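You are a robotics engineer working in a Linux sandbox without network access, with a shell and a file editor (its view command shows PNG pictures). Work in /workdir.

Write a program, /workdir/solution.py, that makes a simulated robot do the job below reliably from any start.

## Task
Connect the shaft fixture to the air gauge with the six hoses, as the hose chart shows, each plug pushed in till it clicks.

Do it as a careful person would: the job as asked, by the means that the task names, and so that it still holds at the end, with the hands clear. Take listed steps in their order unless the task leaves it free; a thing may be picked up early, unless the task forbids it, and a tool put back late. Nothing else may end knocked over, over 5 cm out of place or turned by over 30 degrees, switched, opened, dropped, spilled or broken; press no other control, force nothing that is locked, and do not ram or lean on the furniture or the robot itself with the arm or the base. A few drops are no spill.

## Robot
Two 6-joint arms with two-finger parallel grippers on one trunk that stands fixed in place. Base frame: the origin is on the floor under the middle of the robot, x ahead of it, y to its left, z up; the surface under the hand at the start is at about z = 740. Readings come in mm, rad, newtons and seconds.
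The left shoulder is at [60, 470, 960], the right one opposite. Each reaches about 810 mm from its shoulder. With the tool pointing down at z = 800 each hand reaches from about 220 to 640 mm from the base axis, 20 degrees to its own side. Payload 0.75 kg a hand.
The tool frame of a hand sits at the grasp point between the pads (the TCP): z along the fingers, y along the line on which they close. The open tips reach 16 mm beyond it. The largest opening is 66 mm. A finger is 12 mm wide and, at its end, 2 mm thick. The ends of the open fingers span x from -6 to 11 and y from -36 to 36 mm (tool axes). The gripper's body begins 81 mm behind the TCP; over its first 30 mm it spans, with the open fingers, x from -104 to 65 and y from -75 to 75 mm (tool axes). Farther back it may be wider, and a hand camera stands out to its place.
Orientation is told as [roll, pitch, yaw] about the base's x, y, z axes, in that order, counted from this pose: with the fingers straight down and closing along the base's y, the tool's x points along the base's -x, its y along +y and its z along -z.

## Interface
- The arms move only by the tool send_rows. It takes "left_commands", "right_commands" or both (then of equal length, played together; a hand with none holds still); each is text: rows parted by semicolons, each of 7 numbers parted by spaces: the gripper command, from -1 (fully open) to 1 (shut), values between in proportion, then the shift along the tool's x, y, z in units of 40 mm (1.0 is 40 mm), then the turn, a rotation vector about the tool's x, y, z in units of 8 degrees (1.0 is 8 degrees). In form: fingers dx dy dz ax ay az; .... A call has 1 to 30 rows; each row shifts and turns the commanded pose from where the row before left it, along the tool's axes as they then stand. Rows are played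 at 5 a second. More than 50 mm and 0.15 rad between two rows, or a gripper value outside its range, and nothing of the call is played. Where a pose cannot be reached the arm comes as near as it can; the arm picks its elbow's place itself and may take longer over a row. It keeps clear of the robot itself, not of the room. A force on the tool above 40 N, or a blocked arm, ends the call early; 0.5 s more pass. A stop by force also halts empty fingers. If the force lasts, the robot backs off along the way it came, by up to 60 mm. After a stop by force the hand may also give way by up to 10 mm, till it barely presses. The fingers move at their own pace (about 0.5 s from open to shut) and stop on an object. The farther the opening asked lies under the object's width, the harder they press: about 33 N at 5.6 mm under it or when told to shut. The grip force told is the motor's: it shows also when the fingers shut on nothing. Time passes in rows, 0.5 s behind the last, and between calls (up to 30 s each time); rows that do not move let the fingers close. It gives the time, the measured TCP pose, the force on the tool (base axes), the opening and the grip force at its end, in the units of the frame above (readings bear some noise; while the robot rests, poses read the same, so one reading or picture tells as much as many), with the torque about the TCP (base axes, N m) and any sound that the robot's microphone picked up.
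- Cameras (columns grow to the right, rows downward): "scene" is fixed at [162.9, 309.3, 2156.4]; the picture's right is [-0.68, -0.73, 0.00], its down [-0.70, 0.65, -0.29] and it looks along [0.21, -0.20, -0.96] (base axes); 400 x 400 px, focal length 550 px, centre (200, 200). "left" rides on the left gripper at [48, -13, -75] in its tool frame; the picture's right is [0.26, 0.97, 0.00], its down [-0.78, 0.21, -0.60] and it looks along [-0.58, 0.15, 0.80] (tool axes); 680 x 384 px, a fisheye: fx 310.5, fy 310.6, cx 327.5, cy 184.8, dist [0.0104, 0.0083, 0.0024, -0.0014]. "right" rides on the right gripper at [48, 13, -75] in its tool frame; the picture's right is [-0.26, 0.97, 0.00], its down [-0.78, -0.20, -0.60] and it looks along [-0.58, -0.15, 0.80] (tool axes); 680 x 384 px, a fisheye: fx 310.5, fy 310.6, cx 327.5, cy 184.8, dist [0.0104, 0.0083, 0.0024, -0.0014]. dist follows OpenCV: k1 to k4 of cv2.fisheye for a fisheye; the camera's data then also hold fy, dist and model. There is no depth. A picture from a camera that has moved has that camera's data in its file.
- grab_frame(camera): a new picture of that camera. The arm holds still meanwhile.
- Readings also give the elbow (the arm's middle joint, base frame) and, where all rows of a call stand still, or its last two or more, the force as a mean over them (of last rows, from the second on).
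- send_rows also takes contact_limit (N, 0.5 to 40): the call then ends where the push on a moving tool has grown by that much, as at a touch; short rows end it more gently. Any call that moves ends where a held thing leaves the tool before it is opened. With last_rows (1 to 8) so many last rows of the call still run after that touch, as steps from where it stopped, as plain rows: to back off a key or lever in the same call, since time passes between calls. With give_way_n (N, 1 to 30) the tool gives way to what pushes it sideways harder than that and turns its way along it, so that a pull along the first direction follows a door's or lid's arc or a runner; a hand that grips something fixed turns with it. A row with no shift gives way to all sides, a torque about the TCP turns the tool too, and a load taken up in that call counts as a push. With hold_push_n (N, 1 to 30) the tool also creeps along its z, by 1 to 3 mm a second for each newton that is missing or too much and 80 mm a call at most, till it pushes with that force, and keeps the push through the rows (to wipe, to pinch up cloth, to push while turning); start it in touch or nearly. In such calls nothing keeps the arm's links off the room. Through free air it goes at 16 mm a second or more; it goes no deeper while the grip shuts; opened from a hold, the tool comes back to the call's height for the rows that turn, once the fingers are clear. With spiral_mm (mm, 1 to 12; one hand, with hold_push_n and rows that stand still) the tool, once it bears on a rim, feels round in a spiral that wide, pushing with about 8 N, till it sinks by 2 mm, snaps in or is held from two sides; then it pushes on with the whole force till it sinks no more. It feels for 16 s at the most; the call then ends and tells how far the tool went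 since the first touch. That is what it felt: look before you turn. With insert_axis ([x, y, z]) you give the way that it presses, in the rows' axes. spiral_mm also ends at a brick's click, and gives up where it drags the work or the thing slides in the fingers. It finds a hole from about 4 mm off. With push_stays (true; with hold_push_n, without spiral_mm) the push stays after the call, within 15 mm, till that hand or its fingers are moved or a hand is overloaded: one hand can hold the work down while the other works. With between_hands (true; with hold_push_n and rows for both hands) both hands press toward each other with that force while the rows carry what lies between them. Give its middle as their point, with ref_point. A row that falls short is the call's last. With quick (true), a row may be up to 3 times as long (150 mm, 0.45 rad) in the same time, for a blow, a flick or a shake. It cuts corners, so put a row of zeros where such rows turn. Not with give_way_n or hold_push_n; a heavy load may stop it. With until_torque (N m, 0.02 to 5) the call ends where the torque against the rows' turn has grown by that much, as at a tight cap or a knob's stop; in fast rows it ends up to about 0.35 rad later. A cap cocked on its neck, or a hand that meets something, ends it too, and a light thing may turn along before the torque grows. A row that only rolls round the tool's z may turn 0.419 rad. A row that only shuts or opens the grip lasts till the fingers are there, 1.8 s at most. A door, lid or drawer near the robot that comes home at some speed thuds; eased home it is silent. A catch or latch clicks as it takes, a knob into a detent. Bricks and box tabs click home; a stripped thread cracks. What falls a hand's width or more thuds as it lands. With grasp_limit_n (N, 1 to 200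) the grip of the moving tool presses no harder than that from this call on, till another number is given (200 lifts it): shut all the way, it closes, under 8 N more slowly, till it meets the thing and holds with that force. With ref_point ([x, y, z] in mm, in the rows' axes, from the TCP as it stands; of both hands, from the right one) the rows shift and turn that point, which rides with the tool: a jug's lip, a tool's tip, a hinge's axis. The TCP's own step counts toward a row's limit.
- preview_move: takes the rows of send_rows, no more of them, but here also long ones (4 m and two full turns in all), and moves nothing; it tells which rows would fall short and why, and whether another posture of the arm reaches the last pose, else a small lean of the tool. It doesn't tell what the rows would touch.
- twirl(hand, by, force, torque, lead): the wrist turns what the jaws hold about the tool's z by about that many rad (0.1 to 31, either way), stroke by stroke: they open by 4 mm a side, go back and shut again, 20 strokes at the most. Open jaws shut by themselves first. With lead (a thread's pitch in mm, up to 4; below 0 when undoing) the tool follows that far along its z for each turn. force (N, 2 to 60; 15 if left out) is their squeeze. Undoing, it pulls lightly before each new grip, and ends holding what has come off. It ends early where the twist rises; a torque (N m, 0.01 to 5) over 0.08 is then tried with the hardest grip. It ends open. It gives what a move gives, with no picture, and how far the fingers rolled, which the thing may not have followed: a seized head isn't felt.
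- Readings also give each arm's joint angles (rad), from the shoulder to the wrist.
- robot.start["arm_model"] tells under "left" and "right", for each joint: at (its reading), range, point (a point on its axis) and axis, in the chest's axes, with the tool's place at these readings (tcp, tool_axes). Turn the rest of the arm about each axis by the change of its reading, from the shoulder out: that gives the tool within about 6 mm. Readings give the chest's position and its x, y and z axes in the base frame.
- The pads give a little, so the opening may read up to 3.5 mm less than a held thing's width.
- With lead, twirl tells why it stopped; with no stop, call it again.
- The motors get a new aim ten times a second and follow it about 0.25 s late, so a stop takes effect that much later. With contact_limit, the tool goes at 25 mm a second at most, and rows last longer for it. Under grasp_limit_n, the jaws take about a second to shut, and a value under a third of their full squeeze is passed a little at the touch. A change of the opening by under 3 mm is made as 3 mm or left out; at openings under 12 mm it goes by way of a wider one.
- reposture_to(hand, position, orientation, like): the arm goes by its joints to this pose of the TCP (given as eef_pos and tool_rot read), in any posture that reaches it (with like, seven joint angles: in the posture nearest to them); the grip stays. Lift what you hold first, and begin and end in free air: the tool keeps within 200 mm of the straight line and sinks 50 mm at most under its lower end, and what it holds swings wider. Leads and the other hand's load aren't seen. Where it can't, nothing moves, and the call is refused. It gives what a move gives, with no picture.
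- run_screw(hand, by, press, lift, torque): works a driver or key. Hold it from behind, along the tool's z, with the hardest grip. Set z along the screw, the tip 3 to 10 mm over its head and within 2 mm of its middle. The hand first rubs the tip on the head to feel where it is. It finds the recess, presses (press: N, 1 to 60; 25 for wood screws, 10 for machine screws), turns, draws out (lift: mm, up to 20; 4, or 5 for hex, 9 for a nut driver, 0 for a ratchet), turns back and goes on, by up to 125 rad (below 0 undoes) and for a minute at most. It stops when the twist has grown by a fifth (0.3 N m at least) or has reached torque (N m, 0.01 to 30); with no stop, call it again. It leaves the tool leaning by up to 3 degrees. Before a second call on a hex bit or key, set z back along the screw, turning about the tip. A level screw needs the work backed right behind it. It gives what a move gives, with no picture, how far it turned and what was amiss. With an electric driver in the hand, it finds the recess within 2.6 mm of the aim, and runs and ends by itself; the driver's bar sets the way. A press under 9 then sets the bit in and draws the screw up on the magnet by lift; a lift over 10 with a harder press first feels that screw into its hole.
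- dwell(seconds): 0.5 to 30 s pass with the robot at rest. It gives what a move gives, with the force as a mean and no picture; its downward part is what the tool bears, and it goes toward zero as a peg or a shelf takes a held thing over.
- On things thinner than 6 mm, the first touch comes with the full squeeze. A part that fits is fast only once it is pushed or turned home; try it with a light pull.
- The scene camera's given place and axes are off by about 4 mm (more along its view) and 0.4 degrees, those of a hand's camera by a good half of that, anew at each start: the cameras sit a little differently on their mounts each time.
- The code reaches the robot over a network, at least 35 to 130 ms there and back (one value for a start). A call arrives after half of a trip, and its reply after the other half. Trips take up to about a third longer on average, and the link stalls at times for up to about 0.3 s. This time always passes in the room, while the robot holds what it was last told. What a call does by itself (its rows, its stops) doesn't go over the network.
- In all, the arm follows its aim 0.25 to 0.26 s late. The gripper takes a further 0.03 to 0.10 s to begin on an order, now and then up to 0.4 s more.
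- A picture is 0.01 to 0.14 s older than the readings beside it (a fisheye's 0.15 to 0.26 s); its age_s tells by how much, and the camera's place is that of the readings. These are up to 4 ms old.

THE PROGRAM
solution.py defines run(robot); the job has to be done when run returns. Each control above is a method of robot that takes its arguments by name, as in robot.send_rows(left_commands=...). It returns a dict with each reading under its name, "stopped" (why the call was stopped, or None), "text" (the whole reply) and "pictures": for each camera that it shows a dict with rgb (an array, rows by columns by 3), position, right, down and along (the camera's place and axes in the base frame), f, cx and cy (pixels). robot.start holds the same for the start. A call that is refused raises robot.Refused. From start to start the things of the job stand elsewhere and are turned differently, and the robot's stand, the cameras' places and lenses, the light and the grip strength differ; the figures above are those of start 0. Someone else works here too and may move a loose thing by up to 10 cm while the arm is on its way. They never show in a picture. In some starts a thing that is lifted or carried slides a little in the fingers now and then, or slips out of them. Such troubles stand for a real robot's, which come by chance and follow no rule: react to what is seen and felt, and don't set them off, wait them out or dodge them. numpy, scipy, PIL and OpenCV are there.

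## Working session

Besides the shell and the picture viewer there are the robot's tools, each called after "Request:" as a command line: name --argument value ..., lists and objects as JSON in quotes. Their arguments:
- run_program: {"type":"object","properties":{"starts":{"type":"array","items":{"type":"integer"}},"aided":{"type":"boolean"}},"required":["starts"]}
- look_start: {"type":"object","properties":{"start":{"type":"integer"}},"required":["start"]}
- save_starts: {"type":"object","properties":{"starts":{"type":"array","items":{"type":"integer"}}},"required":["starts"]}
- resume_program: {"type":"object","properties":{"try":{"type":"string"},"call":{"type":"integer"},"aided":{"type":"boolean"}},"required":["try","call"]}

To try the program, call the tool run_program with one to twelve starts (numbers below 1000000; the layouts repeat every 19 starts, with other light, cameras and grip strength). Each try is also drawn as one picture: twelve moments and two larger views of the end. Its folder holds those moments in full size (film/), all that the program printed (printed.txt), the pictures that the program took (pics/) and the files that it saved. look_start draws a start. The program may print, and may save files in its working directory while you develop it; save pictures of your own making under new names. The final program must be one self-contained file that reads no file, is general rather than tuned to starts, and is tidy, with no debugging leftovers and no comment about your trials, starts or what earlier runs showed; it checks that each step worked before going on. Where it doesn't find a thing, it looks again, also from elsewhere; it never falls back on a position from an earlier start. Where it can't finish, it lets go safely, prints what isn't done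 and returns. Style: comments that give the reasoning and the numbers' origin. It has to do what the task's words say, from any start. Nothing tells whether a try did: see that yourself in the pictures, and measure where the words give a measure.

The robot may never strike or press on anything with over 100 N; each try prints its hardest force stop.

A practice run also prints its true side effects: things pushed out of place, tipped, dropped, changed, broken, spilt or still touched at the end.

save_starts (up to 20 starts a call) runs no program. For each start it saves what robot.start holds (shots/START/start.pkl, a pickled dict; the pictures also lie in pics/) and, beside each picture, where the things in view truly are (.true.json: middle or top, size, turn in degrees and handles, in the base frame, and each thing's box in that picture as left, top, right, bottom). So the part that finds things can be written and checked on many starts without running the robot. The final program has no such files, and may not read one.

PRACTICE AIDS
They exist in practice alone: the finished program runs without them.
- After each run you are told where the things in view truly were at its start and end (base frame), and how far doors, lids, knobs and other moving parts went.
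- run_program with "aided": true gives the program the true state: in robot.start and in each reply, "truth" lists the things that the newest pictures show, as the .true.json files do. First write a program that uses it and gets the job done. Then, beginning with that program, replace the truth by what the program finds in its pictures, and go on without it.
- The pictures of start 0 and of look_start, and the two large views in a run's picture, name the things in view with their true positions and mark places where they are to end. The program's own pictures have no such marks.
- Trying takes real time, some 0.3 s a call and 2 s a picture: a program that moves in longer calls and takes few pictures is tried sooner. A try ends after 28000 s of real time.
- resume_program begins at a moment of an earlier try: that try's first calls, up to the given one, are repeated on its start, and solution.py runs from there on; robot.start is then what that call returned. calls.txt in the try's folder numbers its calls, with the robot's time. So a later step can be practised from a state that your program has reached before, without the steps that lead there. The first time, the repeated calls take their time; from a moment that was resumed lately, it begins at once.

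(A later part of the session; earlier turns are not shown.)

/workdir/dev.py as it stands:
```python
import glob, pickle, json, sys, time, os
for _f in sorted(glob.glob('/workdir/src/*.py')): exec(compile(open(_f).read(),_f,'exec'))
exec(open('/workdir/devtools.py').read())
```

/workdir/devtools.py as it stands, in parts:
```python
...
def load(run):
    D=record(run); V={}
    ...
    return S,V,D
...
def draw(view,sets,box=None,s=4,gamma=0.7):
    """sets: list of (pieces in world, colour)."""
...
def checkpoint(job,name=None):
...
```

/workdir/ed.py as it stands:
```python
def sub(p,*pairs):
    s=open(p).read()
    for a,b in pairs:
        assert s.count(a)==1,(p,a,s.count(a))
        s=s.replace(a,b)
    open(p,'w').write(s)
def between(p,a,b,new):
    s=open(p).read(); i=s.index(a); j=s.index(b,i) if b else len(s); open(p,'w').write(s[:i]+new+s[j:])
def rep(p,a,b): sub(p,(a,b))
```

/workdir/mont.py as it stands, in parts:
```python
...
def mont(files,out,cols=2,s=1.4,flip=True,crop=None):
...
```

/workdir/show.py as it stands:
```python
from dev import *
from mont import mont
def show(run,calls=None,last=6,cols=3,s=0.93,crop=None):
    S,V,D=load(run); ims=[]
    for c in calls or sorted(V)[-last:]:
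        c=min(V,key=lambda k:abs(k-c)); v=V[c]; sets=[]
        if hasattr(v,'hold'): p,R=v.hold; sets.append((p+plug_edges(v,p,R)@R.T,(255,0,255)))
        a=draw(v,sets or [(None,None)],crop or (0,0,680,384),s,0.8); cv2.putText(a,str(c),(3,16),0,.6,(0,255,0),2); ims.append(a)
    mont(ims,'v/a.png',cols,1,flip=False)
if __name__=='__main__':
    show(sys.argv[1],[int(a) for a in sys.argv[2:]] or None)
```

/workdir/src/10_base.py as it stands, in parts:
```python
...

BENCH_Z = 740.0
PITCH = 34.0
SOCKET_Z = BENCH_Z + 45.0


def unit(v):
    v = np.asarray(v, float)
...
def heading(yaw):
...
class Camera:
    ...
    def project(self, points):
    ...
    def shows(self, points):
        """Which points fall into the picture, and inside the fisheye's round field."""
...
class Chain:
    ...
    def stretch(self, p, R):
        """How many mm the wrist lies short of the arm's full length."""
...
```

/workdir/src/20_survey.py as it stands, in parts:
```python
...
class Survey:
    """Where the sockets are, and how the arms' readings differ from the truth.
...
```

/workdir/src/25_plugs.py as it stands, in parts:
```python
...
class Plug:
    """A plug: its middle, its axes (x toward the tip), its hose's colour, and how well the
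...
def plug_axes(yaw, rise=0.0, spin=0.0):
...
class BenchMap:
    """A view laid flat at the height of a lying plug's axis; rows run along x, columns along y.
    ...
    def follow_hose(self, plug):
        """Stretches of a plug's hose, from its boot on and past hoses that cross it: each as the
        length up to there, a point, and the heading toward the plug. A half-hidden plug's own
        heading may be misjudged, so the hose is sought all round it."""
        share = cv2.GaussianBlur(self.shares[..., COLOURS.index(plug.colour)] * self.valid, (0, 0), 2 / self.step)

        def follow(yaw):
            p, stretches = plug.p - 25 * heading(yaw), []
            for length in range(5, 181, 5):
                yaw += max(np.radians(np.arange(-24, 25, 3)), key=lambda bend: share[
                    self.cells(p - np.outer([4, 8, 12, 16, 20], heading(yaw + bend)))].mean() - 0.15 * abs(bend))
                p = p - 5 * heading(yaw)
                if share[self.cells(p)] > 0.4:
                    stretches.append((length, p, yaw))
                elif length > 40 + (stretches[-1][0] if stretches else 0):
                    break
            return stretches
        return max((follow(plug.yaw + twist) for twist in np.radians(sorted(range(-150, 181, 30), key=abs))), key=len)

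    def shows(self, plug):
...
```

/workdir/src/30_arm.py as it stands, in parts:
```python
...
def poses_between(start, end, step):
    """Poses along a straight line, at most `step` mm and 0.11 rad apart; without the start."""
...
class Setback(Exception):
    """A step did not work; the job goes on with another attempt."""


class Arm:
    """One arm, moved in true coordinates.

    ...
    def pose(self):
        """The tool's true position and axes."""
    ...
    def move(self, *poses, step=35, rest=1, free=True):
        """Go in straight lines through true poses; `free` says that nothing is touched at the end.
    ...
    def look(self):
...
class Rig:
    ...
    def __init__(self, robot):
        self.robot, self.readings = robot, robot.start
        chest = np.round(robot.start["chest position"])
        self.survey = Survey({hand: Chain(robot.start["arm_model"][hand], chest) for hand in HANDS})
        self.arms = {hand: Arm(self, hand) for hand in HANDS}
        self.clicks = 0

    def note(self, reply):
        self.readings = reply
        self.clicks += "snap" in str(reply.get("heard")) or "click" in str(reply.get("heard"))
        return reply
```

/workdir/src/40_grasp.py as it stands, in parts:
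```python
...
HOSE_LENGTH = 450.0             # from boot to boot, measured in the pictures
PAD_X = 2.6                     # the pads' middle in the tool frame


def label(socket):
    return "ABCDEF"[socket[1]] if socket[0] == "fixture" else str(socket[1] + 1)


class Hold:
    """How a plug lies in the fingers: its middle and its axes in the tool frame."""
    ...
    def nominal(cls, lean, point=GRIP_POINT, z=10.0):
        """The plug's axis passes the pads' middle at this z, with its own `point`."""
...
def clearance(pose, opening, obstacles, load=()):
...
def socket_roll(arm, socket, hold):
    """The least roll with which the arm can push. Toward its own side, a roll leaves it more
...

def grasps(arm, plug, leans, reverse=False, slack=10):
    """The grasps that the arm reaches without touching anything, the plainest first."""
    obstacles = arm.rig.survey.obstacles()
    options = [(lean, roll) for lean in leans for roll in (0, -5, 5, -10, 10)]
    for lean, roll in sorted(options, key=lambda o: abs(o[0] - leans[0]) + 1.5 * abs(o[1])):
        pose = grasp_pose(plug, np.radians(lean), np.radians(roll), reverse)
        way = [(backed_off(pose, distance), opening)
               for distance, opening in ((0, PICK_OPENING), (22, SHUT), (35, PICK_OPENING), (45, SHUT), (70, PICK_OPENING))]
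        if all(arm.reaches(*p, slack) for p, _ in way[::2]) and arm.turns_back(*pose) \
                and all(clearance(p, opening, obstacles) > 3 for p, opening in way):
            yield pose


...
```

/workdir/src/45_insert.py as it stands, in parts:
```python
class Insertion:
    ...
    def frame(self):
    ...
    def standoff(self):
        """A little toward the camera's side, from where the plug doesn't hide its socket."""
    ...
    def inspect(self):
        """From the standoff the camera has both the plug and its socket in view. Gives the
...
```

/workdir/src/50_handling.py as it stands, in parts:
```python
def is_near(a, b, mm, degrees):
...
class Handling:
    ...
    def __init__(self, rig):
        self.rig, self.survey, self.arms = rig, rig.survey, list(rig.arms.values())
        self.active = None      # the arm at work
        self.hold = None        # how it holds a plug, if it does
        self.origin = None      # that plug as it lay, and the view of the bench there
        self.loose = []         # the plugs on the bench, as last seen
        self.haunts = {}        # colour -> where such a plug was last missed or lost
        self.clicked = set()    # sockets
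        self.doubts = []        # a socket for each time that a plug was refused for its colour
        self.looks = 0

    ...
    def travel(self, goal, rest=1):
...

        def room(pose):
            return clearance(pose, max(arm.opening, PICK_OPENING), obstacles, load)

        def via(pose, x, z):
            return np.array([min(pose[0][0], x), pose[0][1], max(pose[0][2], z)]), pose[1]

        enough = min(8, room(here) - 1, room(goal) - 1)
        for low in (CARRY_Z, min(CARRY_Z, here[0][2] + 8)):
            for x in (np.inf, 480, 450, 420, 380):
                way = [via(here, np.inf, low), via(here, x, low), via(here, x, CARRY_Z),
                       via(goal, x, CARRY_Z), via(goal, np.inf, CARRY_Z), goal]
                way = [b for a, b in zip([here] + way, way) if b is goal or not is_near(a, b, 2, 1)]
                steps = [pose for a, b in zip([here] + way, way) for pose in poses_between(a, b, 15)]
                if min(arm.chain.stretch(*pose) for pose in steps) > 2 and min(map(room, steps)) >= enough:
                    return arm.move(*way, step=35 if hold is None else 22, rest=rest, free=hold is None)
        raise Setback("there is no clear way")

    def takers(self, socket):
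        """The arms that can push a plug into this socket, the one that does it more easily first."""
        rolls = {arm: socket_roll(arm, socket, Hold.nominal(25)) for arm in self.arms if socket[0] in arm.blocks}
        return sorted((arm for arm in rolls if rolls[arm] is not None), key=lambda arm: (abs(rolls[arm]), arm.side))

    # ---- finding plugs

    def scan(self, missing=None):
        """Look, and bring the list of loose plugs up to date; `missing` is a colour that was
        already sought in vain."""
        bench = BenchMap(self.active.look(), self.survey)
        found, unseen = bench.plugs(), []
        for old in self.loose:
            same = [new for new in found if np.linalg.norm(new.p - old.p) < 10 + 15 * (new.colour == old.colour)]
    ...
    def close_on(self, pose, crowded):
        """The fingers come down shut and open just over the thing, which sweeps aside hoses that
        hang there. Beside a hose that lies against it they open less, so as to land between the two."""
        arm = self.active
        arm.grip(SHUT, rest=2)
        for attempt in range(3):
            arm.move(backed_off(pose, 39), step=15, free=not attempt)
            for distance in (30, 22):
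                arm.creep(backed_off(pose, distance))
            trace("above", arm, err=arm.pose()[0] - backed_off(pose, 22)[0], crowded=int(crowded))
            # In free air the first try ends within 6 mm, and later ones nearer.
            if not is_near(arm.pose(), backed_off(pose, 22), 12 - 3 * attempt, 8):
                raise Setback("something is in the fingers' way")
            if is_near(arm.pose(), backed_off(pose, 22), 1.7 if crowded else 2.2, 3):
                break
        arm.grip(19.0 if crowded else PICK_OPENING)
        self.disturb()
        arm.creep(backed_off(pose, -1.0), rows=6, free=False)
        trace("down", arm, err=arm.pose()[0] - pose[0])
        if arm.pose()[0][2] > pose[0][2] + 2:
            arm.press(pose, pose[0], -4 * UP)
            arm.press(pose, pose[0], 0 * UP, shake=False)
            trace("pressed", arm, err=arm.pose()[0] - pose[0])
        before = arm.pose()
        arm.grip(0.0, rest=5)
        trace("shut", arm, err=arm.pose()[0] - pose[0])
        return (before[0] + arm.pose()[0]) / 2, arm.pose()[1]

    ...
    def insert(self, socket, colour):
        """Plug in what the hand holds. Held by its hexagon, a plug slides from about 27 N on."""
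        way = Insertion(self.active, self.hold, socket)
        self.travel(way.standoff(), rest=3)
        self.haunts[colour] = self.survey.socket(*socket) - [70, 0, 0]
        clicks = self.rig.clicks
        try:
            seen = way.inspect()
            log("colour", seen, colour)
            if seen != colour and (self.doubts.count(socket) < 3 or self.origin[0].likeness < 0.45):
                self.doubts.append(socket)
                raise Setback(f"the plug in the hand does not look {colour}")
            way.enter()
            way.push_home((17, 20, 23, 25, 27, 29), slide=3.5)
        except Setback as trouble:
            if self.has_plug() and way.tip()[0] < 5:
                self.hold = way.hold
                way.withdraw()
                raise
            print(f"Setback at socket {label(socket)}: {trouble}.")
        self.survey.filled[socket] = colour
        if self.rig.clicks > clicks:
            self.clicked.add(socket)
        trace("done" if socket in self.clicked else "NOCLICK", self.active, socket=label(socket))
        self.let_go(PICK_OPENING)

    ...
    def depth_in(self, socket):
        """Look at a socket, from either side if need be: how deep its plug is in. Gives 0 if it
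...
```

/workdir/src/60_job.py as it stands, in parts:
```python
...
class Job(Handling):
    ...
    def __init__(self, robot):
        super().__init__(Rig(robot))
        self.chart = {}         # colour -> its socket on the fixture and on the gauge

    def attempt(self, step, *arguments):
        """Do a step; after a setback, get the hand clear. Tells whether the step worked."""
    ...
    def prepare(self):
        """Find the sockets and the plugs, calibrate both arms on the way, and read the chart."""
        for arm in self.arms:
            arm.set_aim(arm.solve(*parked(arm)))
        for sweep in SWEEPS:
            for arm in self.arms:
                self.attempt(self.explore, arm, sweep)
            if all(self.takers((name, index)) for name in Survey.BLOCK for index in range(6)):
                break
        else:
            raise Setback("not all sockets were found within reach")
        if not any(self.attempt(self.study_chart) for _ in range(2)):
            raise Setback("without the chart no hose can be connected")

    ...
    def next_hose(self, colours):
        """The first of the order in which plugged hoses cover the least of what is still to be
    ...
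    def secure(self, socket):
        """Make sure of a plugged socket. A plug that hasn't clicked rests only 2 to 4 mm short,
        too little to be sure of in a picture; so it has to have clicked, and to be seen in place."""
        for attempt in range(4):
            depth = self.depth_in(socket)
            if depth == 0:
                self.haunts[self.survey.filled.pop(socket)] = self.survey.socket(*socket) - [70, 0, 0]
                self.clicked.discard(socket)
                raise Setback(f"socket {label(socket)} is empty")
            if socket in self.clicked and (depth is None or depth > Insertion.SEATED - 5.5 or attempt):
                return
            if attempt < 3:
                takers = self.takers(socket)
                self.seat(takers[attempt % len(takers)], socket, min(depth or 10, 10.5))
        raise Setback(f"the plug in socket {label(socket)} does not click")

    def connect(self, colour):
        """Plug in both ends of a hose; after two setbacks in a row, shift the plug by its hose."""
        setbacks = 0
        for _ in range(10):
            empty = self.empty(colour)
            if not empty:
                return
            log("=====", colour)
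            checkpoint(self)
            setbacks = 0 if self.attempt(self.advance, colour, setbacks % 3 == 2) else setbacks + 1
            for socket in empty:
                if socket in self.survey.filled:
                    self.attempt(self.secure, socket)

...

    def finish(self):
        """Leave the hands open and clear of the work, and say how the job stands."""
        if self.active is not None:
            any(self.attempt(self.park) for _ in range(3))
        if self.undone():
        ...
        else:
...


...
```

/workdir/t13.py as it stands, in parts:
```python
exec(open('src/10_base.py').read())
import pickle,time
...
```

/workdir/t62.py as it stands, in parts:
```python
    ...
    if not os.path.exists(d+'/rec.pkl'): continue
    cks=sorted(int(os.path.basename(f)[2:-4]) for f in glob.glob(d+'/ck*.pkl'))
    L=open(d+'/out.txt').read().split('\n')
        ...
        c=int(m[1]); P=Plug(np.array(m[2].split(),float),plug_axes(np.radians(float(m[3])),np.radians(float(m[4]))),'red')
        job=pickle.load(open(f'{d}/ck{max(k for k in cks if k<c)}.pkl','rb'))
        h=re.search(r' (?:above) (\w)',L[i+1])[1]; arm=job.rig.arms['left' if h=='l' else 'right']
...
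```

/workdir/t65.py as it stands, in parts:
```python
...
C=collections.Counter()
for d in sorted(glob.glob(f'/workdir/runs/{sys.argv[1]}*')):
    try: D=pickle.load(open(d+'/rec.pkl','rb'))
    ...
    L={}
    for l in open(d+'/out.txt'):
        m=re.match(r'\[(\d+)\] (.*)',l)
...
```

View /workdir/v/a.png

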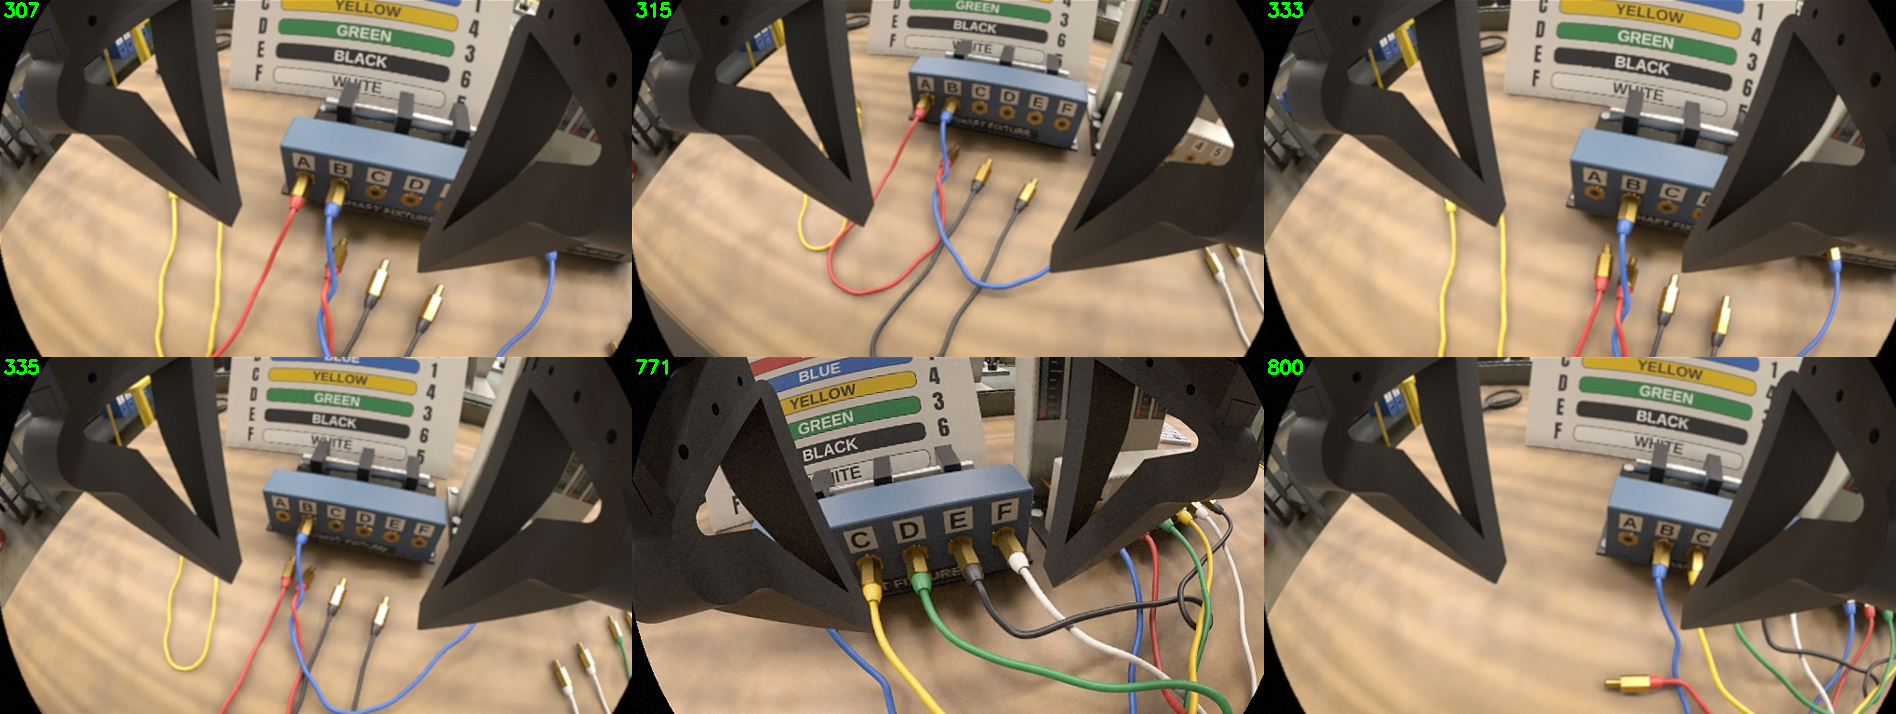

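```bash
cd /workdir && python - <<'EOF'
from ed import *
rep('src/25_plugs.py','''        length up to there, a point, and the heading toward the plug. A half-hidden plug's own
        heading may be misjudged, so the hose is sought all round it."""''','''        length up to there, a point, and the heading toward the plug. A half-hidden plug's own
        heading may be misjudged, so the hose is sought ever farther round it, till 50 mm of it show."""''')
rep('src/25_plugs.py','''        return max((follow(plug.yaw + twist) for twist in np.radians(sorted(range(-150, 181, 30), key=abs))), key=len)
''','''        twists = np.radians(sorted(range(-150, 181, 30), key=abs))
        return max((follow(plug.yaw + twist) for twist in twists), key=lambda stretches: min(len(stretches), 10))
''')
rep('src/30_arm.py','''        self.clicks = 0

    def note(self, reply):
        self.readings = reply
        self.clicks += "snap" in str(reply.get("heard")) or "click" in str(reply.get("heard"))
        return reply
''','''        self.clicks = self.pops = 0

    def note(self, reply):
        """A plug snaps as its catch takes it, and pops as it is pulled out again."""
        self.readings, heard = reply, str(reply.get("heard"))
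        self.clicks += "snap" in heard or "click" in heard
        self.pops += "pop" in heard
        return reply
''')
between('src/50_handling.py','''        def room(pose):
            return clearance(pose, max(arm.opening''','''    def takers(self''','''        def room(pose):
            return clearance(pose, max(arm.opening, 15.0), obstacles, load)

        def via(pose, x, z):
            return np.array([min(pose[0][0], x), pose[0][1], max(pose[0][2], z)]), pose[1]

        enough, most, best = min(8, room(here) - 1, room(goal) - 1), -np.inf, None
        for low, x in itertools.product((CARRY_Z, min(CARRY_Z, here[0][2] + 8)), (np.inf, 480, 450, 420, 380)):
            way = [via(here, np.inf, low), via(here, x, low), via(here, x, CARRY_Z),
                   via(goal, x, CARRY_Z), via(goal, np.inf, CARRY_Z), goal]
            way = [b for a, b in zip([here] + way, way) if b is goal or not is_near(a, b, 2, 1)]
            steps = [pose for a, b in zip([here] + way, way) for pose in poses_between(a, b, 15)]
            least = min(map(room, steps)) if min(arm.chain.stretch(*pose) for pose in steps) > 2 else -np.inf
            if least > most:
                most, best = least, way
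            if most >= enough:
                break
        # A way that starts or ends in a tight spot may be a little tighter still.
        if most < min(enough - 1.5, 2):
            raise Setback("there is no clear way")
        arm.move(*best, step=35 if hold is None else 22, rest=rest, free=hold is None)

''')
rep('src/50_handling.py','''        try:
            seen = way.inspect()
''','''        if not is_near(self.active.pose(), way.standoff(), 20, 10):
            raise Setback(f"the {colour} plug is held back by a hose")
        try:
            seen = way.inspect()
''')
between('src/60_job.py','''    def connect(self, colour):''','''    def finish(self):''','''    def has_popped(self):
        return len(self.clicked) > self.rig.clicks - self.rig.pops

    def review(self):
        """Look at all plugged sockets, since later work may have pulled a plug out. If that
        leaves a pop unexplained, a plug has only left its catch: then they get another push,
        those first that stand out the most, till one clicks."""
        for socket in sorted(self.survey.filled):
            self.attempt(self.secure, socket)
        for socket in sorted(self.clicked, key=self.depths.get):
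            if self.has_popped():
                self.attempt(self.seat, self.takers(socket)[0], socket, min(self.depths[socket], 10.5))
        self.rig.pops = min(self.rig.pops, self.rig.clicks - len(self.clicked))

    def connect(self, colour):
        """Plug in both ends of a hose; after two setbacks in a row, shift the plug by its hose.
        It pays to keep at it: each further hose would cover this one."""
        setbacks = 0
        for _ in range(14):
            empty = self.empty(colour)
            if not empty:
                return
            log("=====", colour)
            checkpoint(self)
            setbacks = 0 if self.attempt(self.advance, colour, setbacks % 3 == 2) else setbacks + 1
            for socket in empty:
                if socket in self.survey.filled:
                    self.attempt(self.secure, socket)
            if self.has_popped():
                self.review()

    def undone(self):
        return [(name, index) for name in Survey.BLOCK for index in range(6) if (name, index) not in self.clicked]

    def work(self):
        """In each round every hose that isn't connected gets its turn; then all are checked."""
        for _ in range(3):
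            served = set()
            while todo := [colour for colour in self.chart if self.empty(colour) and colour not in served]:
                colour = self.next_hose(todo)
                self.connect(colour)
                if self.empty(colour) or self.rig.pops > 6:
                    served.add(colour)
            log("=====", "check")
            checkpoint(self)
            self.review()
            if not self.undone():
                return

''')
rep('src/60_job.py','''            depth = self.depth_in(socket)
            if depth == 0:
''','''            depth = self.depth_in(socket)
            self.depths[socket] = depth or 10.0
            if depth == 0:
''')
rep('src/60_job.py','''socket, min(depth or 10, 10.5))''','''socket, min(self.depths[socket], 10.5))''')
rep('src/60_job.py','''        self.chart = {}         # colour -> its socket on the fixture and on the gauge
''','''        self.chart = {}         # colour -> its socket on the fixture and on the gauge
        self.depths = {}        # socket -> how deep its plug was last seen in it
''')
EOF
python --version; sed -n '/def work/,/def finish/p' src/60_job.py
```

```text
Python 3.13.15
    def work(self):
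        """In each round every hose that isn't connected gets its turn; then all are checked."""
        for _ in range(3):
            served = set()
            while todo := [colour for colour in self.chart if self.empty(colour) and colour not in served]:
                colour = self.next_hose(todo)
                self.connect(colour)
                if self.empty(colour) or self.rig.pops > 6:
                    served.add(colour)
            log("=====", "check")
            checkpoint(self)
            self.review()
            if not self.undone():
                return

    def finish(self):
```

```bash
cd /workdir && python - <<'EOF'
from ed import *
between('src/60_job.py','''    def undone(self):''','''    def finish(self):''','''    def undone(self):
        return [socket for socket in SOCKETS if socket not in self.clicked]

    def work(self):
        """Hose after hose, with a few turns to spare for plugs that are pulled out again. One
        that fails waits for the next round."""
        for _ in range(3):
            failed = []
            for _ in range(len(self.chart) + 3):
                todo = [colour for colour in self.chart if self.empty(colour) and colour not in failed]
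                if not todo:
                    break
                colour = self.next_hose(todo)
                self.connect(colour)
                if self.empty(colour):
                    failed.append(colour)
            log("=====", "check")
            checkpoint(self)
            self.review()
            if not self.undone():
                return

''')
rep('src/60_job.py','''        self.chart = {}         # colour -> its socket on the fixture and on the gauge
        self.depths = {}        # socket -> how deep its plug was last seen in it
''','''        self.chart = {}                                 # colour -> its socket on the fixture and on the gauge
        self.depths = dict.fromkeys(SOCKETS, 10.0)      # how deep each plug was last seen in its socket
''')
rep('src/60_job.py','''            self.depths[socket] = depth or 10.0
''','''            self.depths[socket] = depth or self.depths[socket]
''')
rep('src/60_job.py','''            if all(self.takers((name, index)) for name in Survey.BLOCK for index in range(6)):''','''            if all(map(self.takers, SOCKETS)):''')
rep('src/40_grasp.py','''def label(socket):''','''SOCKETS = [(name, index) for name in Survey.BLOCK for index in range(6)]


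def label(socket):''')
rep('src/40_grasp.py','''PAD_X = 2.6                     # the pads' middle in the tool frame


SOCKETS''','''PAD_X = 2.6                     # the pads' middle in the tool frame
SOCKETS''')
EOF
cat > t66.py <<'EOF'
from show import *
import re
ims=[]
for d in sorted(glob.glob(f'/workdir/runs/{sys.argv[1]}*')):
    L=open(d+'/out.txt').read().split('\n'); loaded=None
    cks=sorted(int(os.path.basename(f)[2:-4]) for f in glob.glob(d+'/ck*.pkl'))
    for i,l in enumerate(L):
        m=re.match(r'\[(\d+)\] note tug',l)
        if not m: continue
        c=int(m[1]); n=[x for x in L[:i] if re.match(r'\[\d+\] note \w \[',x)][-1]; col=[x for x in L[:i] if '=====' in x][-1].split()[-1]
        x,y,yaw=map(float,re.findall(r'-?\d+',n.split('note')[1][2:]))
        if loaded is None: loaded=load(os.path.basename(d))
        S,V,D=loaded; v=V[max(k for k in V if k<=c)]
        job=pickle.load(open(f'{d}/ck{max(k for k in cks if k<c)}.pkl','rb'))
        B=BenchMap(v,job.survey); P=Plug(np.array([x,y,747.]),plug_axes(np.radians(yaw)),col)
        st=B.follow_hose(P); u=v.project(P.p)
        segs=np.array([[p,p+1.5*heading(a)] for _,p,a in st]).reshape(-1,2,3)
        a=draw(v,[(np.array([[P.p-25*P.R[:,0],P.p+25*P.R[:,0]]]),(255,255,0)),(segs,(255,0,255))],(int(u[0]-95),int(u[1]-150),190,190),1.65,0.8)
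        cv2.putText(a,f'{d[-2:]}:{c} {col} {len(st)}',(3,16),0,.55,(0,255,0),2); ims.append(a)
mont(ims,'v/a.png',6,1,flip=False)
EOF
python t66.py 029
```

```text
(no output)
```

View /workdir/v/a.png

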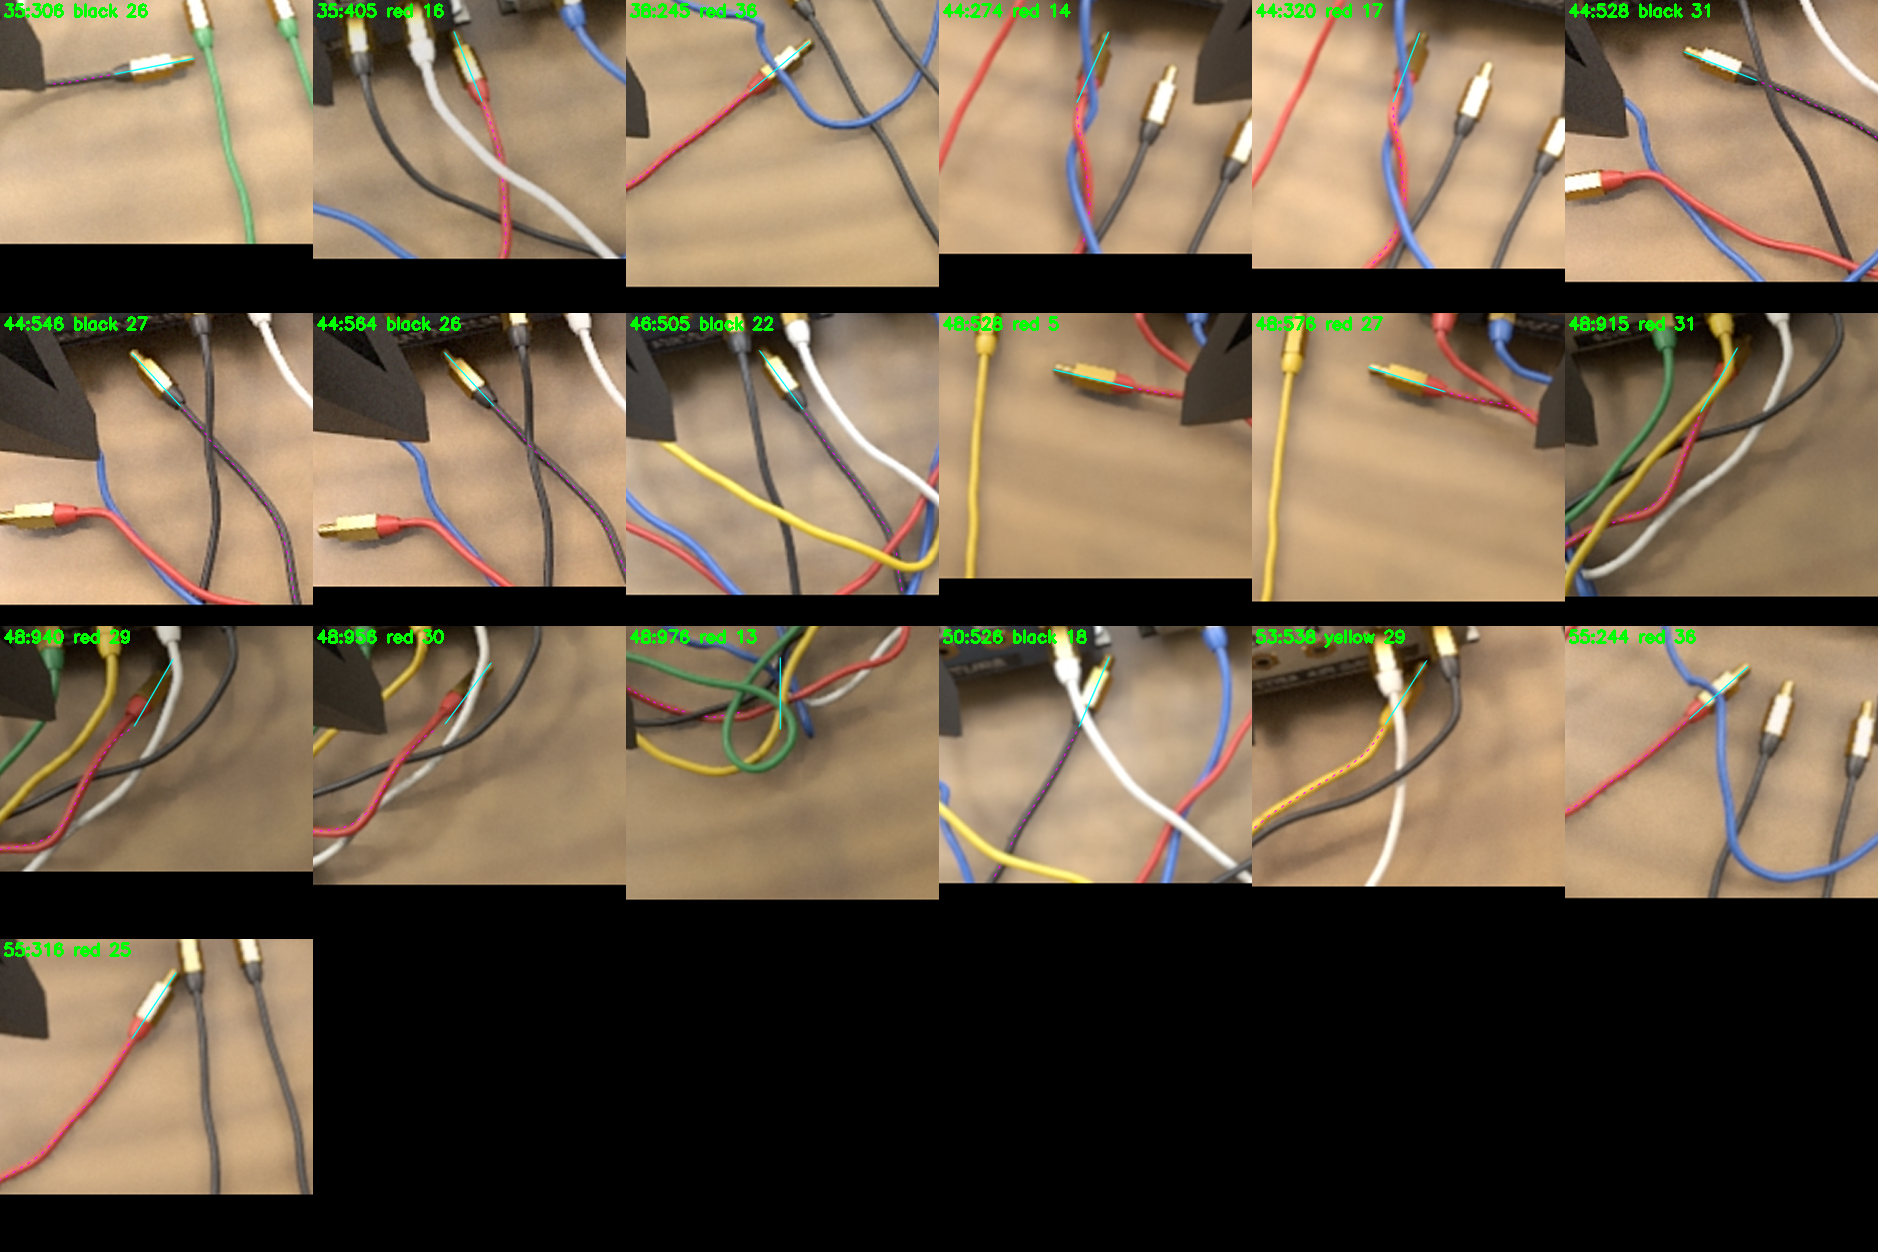

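```bash
cd /workdir && cat > t67.py <<'EOF'
import pickle,glob,re,sys,numpy as np
for d in sorted(glob.glob(f'/workdir/runs/{sys.argv[1]}*')):
    try: D=pickle.load(open(d+'/rec.pkl','rb'))
    except Exception: continue
    L=open(d+'/out.txt').read().split('\n')
    for i,l in enumerate(L):
        if 'note tug' not in l: continue
        b=[x for x in L[:i] if re.match(r'\[\d+\] note \w \[',x)][-1]; a=next((x for x in L[i:] if re.match(r'\[\d+\] note \w \[',x)),'note')
        s=next((x for x in L[i:i+9] if ' shut ' in x),None)
        if not s: continue
        c=int(s[1:s.index(']')]); h='left' if ' shut l' in s else 'right'
        p0,p1=(np.array(D['calls'][k][2][h+'_eef_pos']) for k in (c-1,c))
        print(d[-11:],c,b.split('note')[1],'|',l.split('note tug')[1],'| shift',(p1-p0)[:2].round(),s.split()[-1],'->',a.split('note')[1])
EOF
python t67.py '02[5689]'
```

```text
026_start33 14  E [526, -83] -45 |  [497, -54] -45 | shift [-95. -28.] w=3.8 ->  E [484, -201] -52
028_start47 394  2 [474, 23] -10 |  [449, 28] -13 | shift [-83.   6.] w=3.1 ->  2 [405, 9] -52
028_start50 452  E [513, -55] -21 |  [489, -46] -21 | shift [-84.  50.] w=3.4 ->  E [468, 14] -3
029_start35 313  6 [402, -341] -92 |  [402, -315] -92 | shift [-98.   4.] w=3.5 ->  6 [309, -333] -110
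029_start35 412  2 [505, -79] 7 |  [479, -82] 7 | shift [-92. -27.] w=3.2 ->  2 [400, -135] -58
029_start38 255  2 [388, 4] -60 |  [375, 26] -60 | shift [-99.   0.] w=3.4 ->  2 [272, -4] -96
029_start44 283  2 [477, 67] -10 |  [451, 126] -28 | shift [2. 2.] w=0.0 ->  2 [478, 67] -4
029_start44 327  2 [474, 69] -5 |  [446, 122] -23 | shift [-86. -50.] w=2.2 ->  2 [481, 90] 1
029_start44 537  6 [482, -3] 53 |  [466, -24] 47 | shift [-94.  24.] w=3.9 ->  6 [499, 11] 29
029_start44 555  6 [499, 11] 29 |  [464, -9] 23 | shift [-26.  -8.] w=3.6 ->  6 [505, 14] 30
029_start44 573  6 [505, 14] 30 |  [483, 1] 27 | shift [-97.  -1.] w=3.5 ->  6 [474, 38] 56
029_start46 512  6 [499, -40] 20 |  [442, -59] 20 | shift [-65. -50.] w=4.1 ->  6 [459, -120] -30
029_start48 537  2 [466, 134] 89 |  [466, 89] 92 | shift [-5. -4.] w=0.0 ->  2 [475, 134] 87
029_start48 591  2 [480, 131] 84 |  [477, 66] 72 | shift [-98.  26.] w=3.0 ->  2 [429, 151] 46
029_start48 927  2 [492, -234] -41 |  [473, -218] -32 | shift [-21.  -2.] w=4.0 ->  2 [489, -259] -41
029_start48 949  2 [489, -259] -41 |  [470, -242] -65 | shift [-4.  4.] w=0.0 ->  2 [474, -259] -47
029_start48 963  2 [474, -259] -47 |  [430, -204] -41 | shift [ 5. 22.] w=3.8 ->  2 [406, -115] -14
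029_start48 983  2 [406, -115] -14 |  [410, -159] 91 | shift [-26. -13.] w=3.5 ->  2 [473, -224] -23
029_start50 535  E [510, -70] -35 |  [482, -49] -38 | shift [-89. -31.] w=3.6 ->  E [433, -149] -72
029_start53 545  4 [520, -289] -45 |  [491, -261] -51 | shift [-76.  41.] w=3.2 ->  4 [453, -261] -45
029_start55 251  2 [443, 32] -31 |  [421, 46] -31 | shift [-97.   2.] w=3.4 ->  2 [344, 25] -55
029_start55 326  2 [409, 7] -43 |  [390, 24] -43 | shift [-93.  25.] w=3.4 ->  2 [304, 22] -75
```

```bash
cd /workdir && cp -r src old/src_029 && cat > head.txt <<'EOF'
"""Connect the shaft fixture to the air gauge with the six hoses, as the hose chart shows.

1. Each arm finds the rows of sockets with its hand camera and looks at them from several sides.
   The readings are some degrees off, while a socket's chamfer forgives less than 2 mm; so these
   views also calibrate the arm.
2. The left camera reads the chart: a letter and a number for each colour.
3. Hose by hose, each plug is found on the bench, gripped by its hexagon, measured in the fingers,
   lined up with its socket and pushed till it clicks. A plug that the arm for its socket can't
   reach is first laid where it can; one that is covered is drawn out by its hose.
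4. Each plug has to have clicked and to be seen in its socket, right away and again at the end.

A step that doesn't work raises a Setback: the hand lays down what it holds, gets clear, and the
job goes on with a new look.

Lengths are in mm, forces in N and angles in rad unless said otherwise. A pose is a pair of a
position and a matrix with the axes as columns, in the base frame. The sizes of the things were
measured in the hand cameras' pictures; their places are all found anew.
"""
EOF
python - <<'EOF'
from ed import *
import re,glob
def heading(p,title):
    s=open(p).read(); bar='# '+'='*98
    open(p,'w').write(f'{bar}\n# {title}\n{bar}\n\n'+s)
rep('src/10_base.py','''BENCH_Z = 740.0
PITCH = 34.0
SOCKET_Z = BENCH_Z + 45.0


def unit(v):''','''BENCH_Z = 740.0                             # as the robot's description gives it
PITCH = 34.0                                # from socket to socket, on both blocks
SOCKET_Z = BENCH_Z + 45.0


# ==================================================================================================
# Geometry: cameras and arms
# ==================================================================================================

def unit(v):''')
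for p,t in (('15_shapes','Shapes of the plugs and the fingers, and how they are fitted to a picture'),
            ('20_survey','Finding the sockets, and calibrating the arms on them'),
            ('25_plugs','Finding plugs and hoses on the bench'),
            ('30_arm','Moving an arm'),
            ('35_setup','The first look round'),
            ('37_chart','Reading the chart'),
            ('40_grasp','Grasps'),
            ('45_insert','Getting a plug into its socket'),
            ('50_handling','The steps of the job'),
            ('60_job','The job')): heading(f'src/{p}.py',t)
between('src/50_handling.py','''    def takers(self''','''    # ---- finding plugs''','')
rep('src/50_handling.py','''        self.loose = []         # the plugs on the bench, as last seen
''','''        self.takers = {}        # socket -> the arms that can push a plug into it
        self.loose = []         # the plugs on the bench, as last seen
''')
rep('src/60_job.py','''            if all(map(self.takers, SOCKETS)):''','''            self.takers = {socket: arms_for(self.arms, socket) for socket in SOCKETS}
            if all(self.takers.values()):''')
rep('src/40_grasp.py','''def grasps(arm, plug''','''def arms_for(arms, socket):
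    """The arms that can push a plug into this socket, the one that does it more easily first."""
    rolls = {arm: socket_roll(arm, socket, Hold.nominal(25)) for arm in arms if socket[0] in arm.blocks}
    return sorted((arm for arm in rolls if rolls[arm] is not None), key=lambda arm: (abs(rolls[arm]), arm.side))


def grasps(arm, plug''')
for p in ('src/50_handling.py','src/60_job.py'):
    s=open(p).read(); s=re.sub(r'self\.takers\((\w+)\)',r'self.takers[\1]',s); open(p,'w').write(s)
rep('src/50_handling.py','''            # In free air the first try ends within 6 mm, and later ones nearer.
''','''            # Friction accounts for 6 mm at most, and for less once the arm has learnt its sag here.
''')
rep('src/30_arm.py','''    """A step did not work; the job goes on with another attempt."""
''','''    """A step did not work; the job goes on with another attempt."""


TROUBLES = (Setback, ValueError, cv2.error)     # the last two: a picture left a fit with nothing to go on
''')
s=open('src/60_job.py').read(); s=s.replace('except Setback as trouble','except TROUBLES as trouble'); open('src/60_job.py','w').write(s)
EOF
python build.py /tmp/built.py && python lint.py /tmp/built.py; awk 'length>120{print FILENAME":"FNR": "length}' src/*.py | wc -l;  grep -vE '^\s*(log|trace)\(' /tmp/built.py | awk 'length>120{print length": "$0}'
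```

```text
2196 lines
unused local normals __init__
unused local angles lathe
unused local eye plug_edges
unused local eye finger_edges
unused local middle body
unused local inward body
unused local eye behind_fingers
unused local axis strays
unused local R poses_between
unused local chest __init__
unused local along calibrate_on
unused local distance calibrate_on
unused local lean calibrate_on
unused local yaw calibrate_on
unused local roll calibrate_on
unused local middle calibrate_on
unused local inward calibrate_on
unused local inward socket_roll
unused local side boot_colour
unused local pose_of plug_depth
unused local outside plug_depth
unused local inward look_at
unused local p drag
unused local R drag
unused local shift drag
unused local places next_hose
unused local far next_hose
unused globals set()
unused members [] set()
17
125:         plugs = [Solid([*box(mouth, inward, (-38, 0), 8, (-8, 8)).corners, mouth - 58 * inward]) for mouth, inward in mouths]
140:         return score * self.valid[hexagon].mean(1) * self.valid[boot].mean(1) * ramp(self.valid[nipple].mean(1), -1, 1), by_colour.argmax(1)
125:             if not 40 < len(points) * self.step ** 2 < 500 or any(np.linalg.norm(plug.p - p) < 20 for plug in known + found):
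134:             fits = [self.refine(p, np.arctan2(axis[1], axis[0]) + twist) for twist in (0, 0.4, -0.4, np.pi, np.pi + 0.4, np.pi - 0.4)]
129:         tilted = max((fit(rise, height, [2.5, 2.5, 0.4, 0.12, 0.06, 0.25]) for rise, height in ((-0.15, 0), (-0.35, 0), (0, 6))),
124:         return self.valid[self.cells(plug.p + self.HEXAGON @ plug.R.T)].all() and np.linalg.norm(self.view.p - plug.p) < 330
122:                             tool_axes(*np.radians([lean - less, arm.side * yaw, arm.side * roll]))) for less in (0, 4, 8)]
127:             misfit = 1 - np.array([max(cv2.matchTemplate(patch, glyph, cv2.TM_CCOEFF_NORMED).max() for glyph in glyphs(stroke))
124:                for distance, opening in ((0, PICK_OPENING), (22, SHUT), (35, PICK_OPENING), (45, SHUT), (70, PICK_OPENING))]
128:         sweep = np.r_[lattice((460, 340), range(-390, 400, 130)), lattice((560,), (-420, 250)), lattice((240,), (-200, 0, 200))]
127:                     and all(clearance((pose[0] + rise * UP, pose[1]), WIDE_OPEN, obstacles, load) > 9 for rise in (0, 20, 38)):
121:         corners = np.array([a, a - straight * inward, (a + b) / 2 - (straight + sag) * inward, b - straight * inward, b])
124:         order = min(itertools.permutations(colours), key=lambda order: sum(map(cost.get, itertools.combinations(order, 2))))
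124:             return 1.5 * sum(not any(arm.reaches(*grasp_pose(other, lean, 0), 18) for arm in takers for lean in (0.33, 0.5))
131:             if laid is not None and any(grasp_for_socket(arm, Plug(p, plug_axes(yaw), plug.colour), socket, 20) for arm in takers):
```

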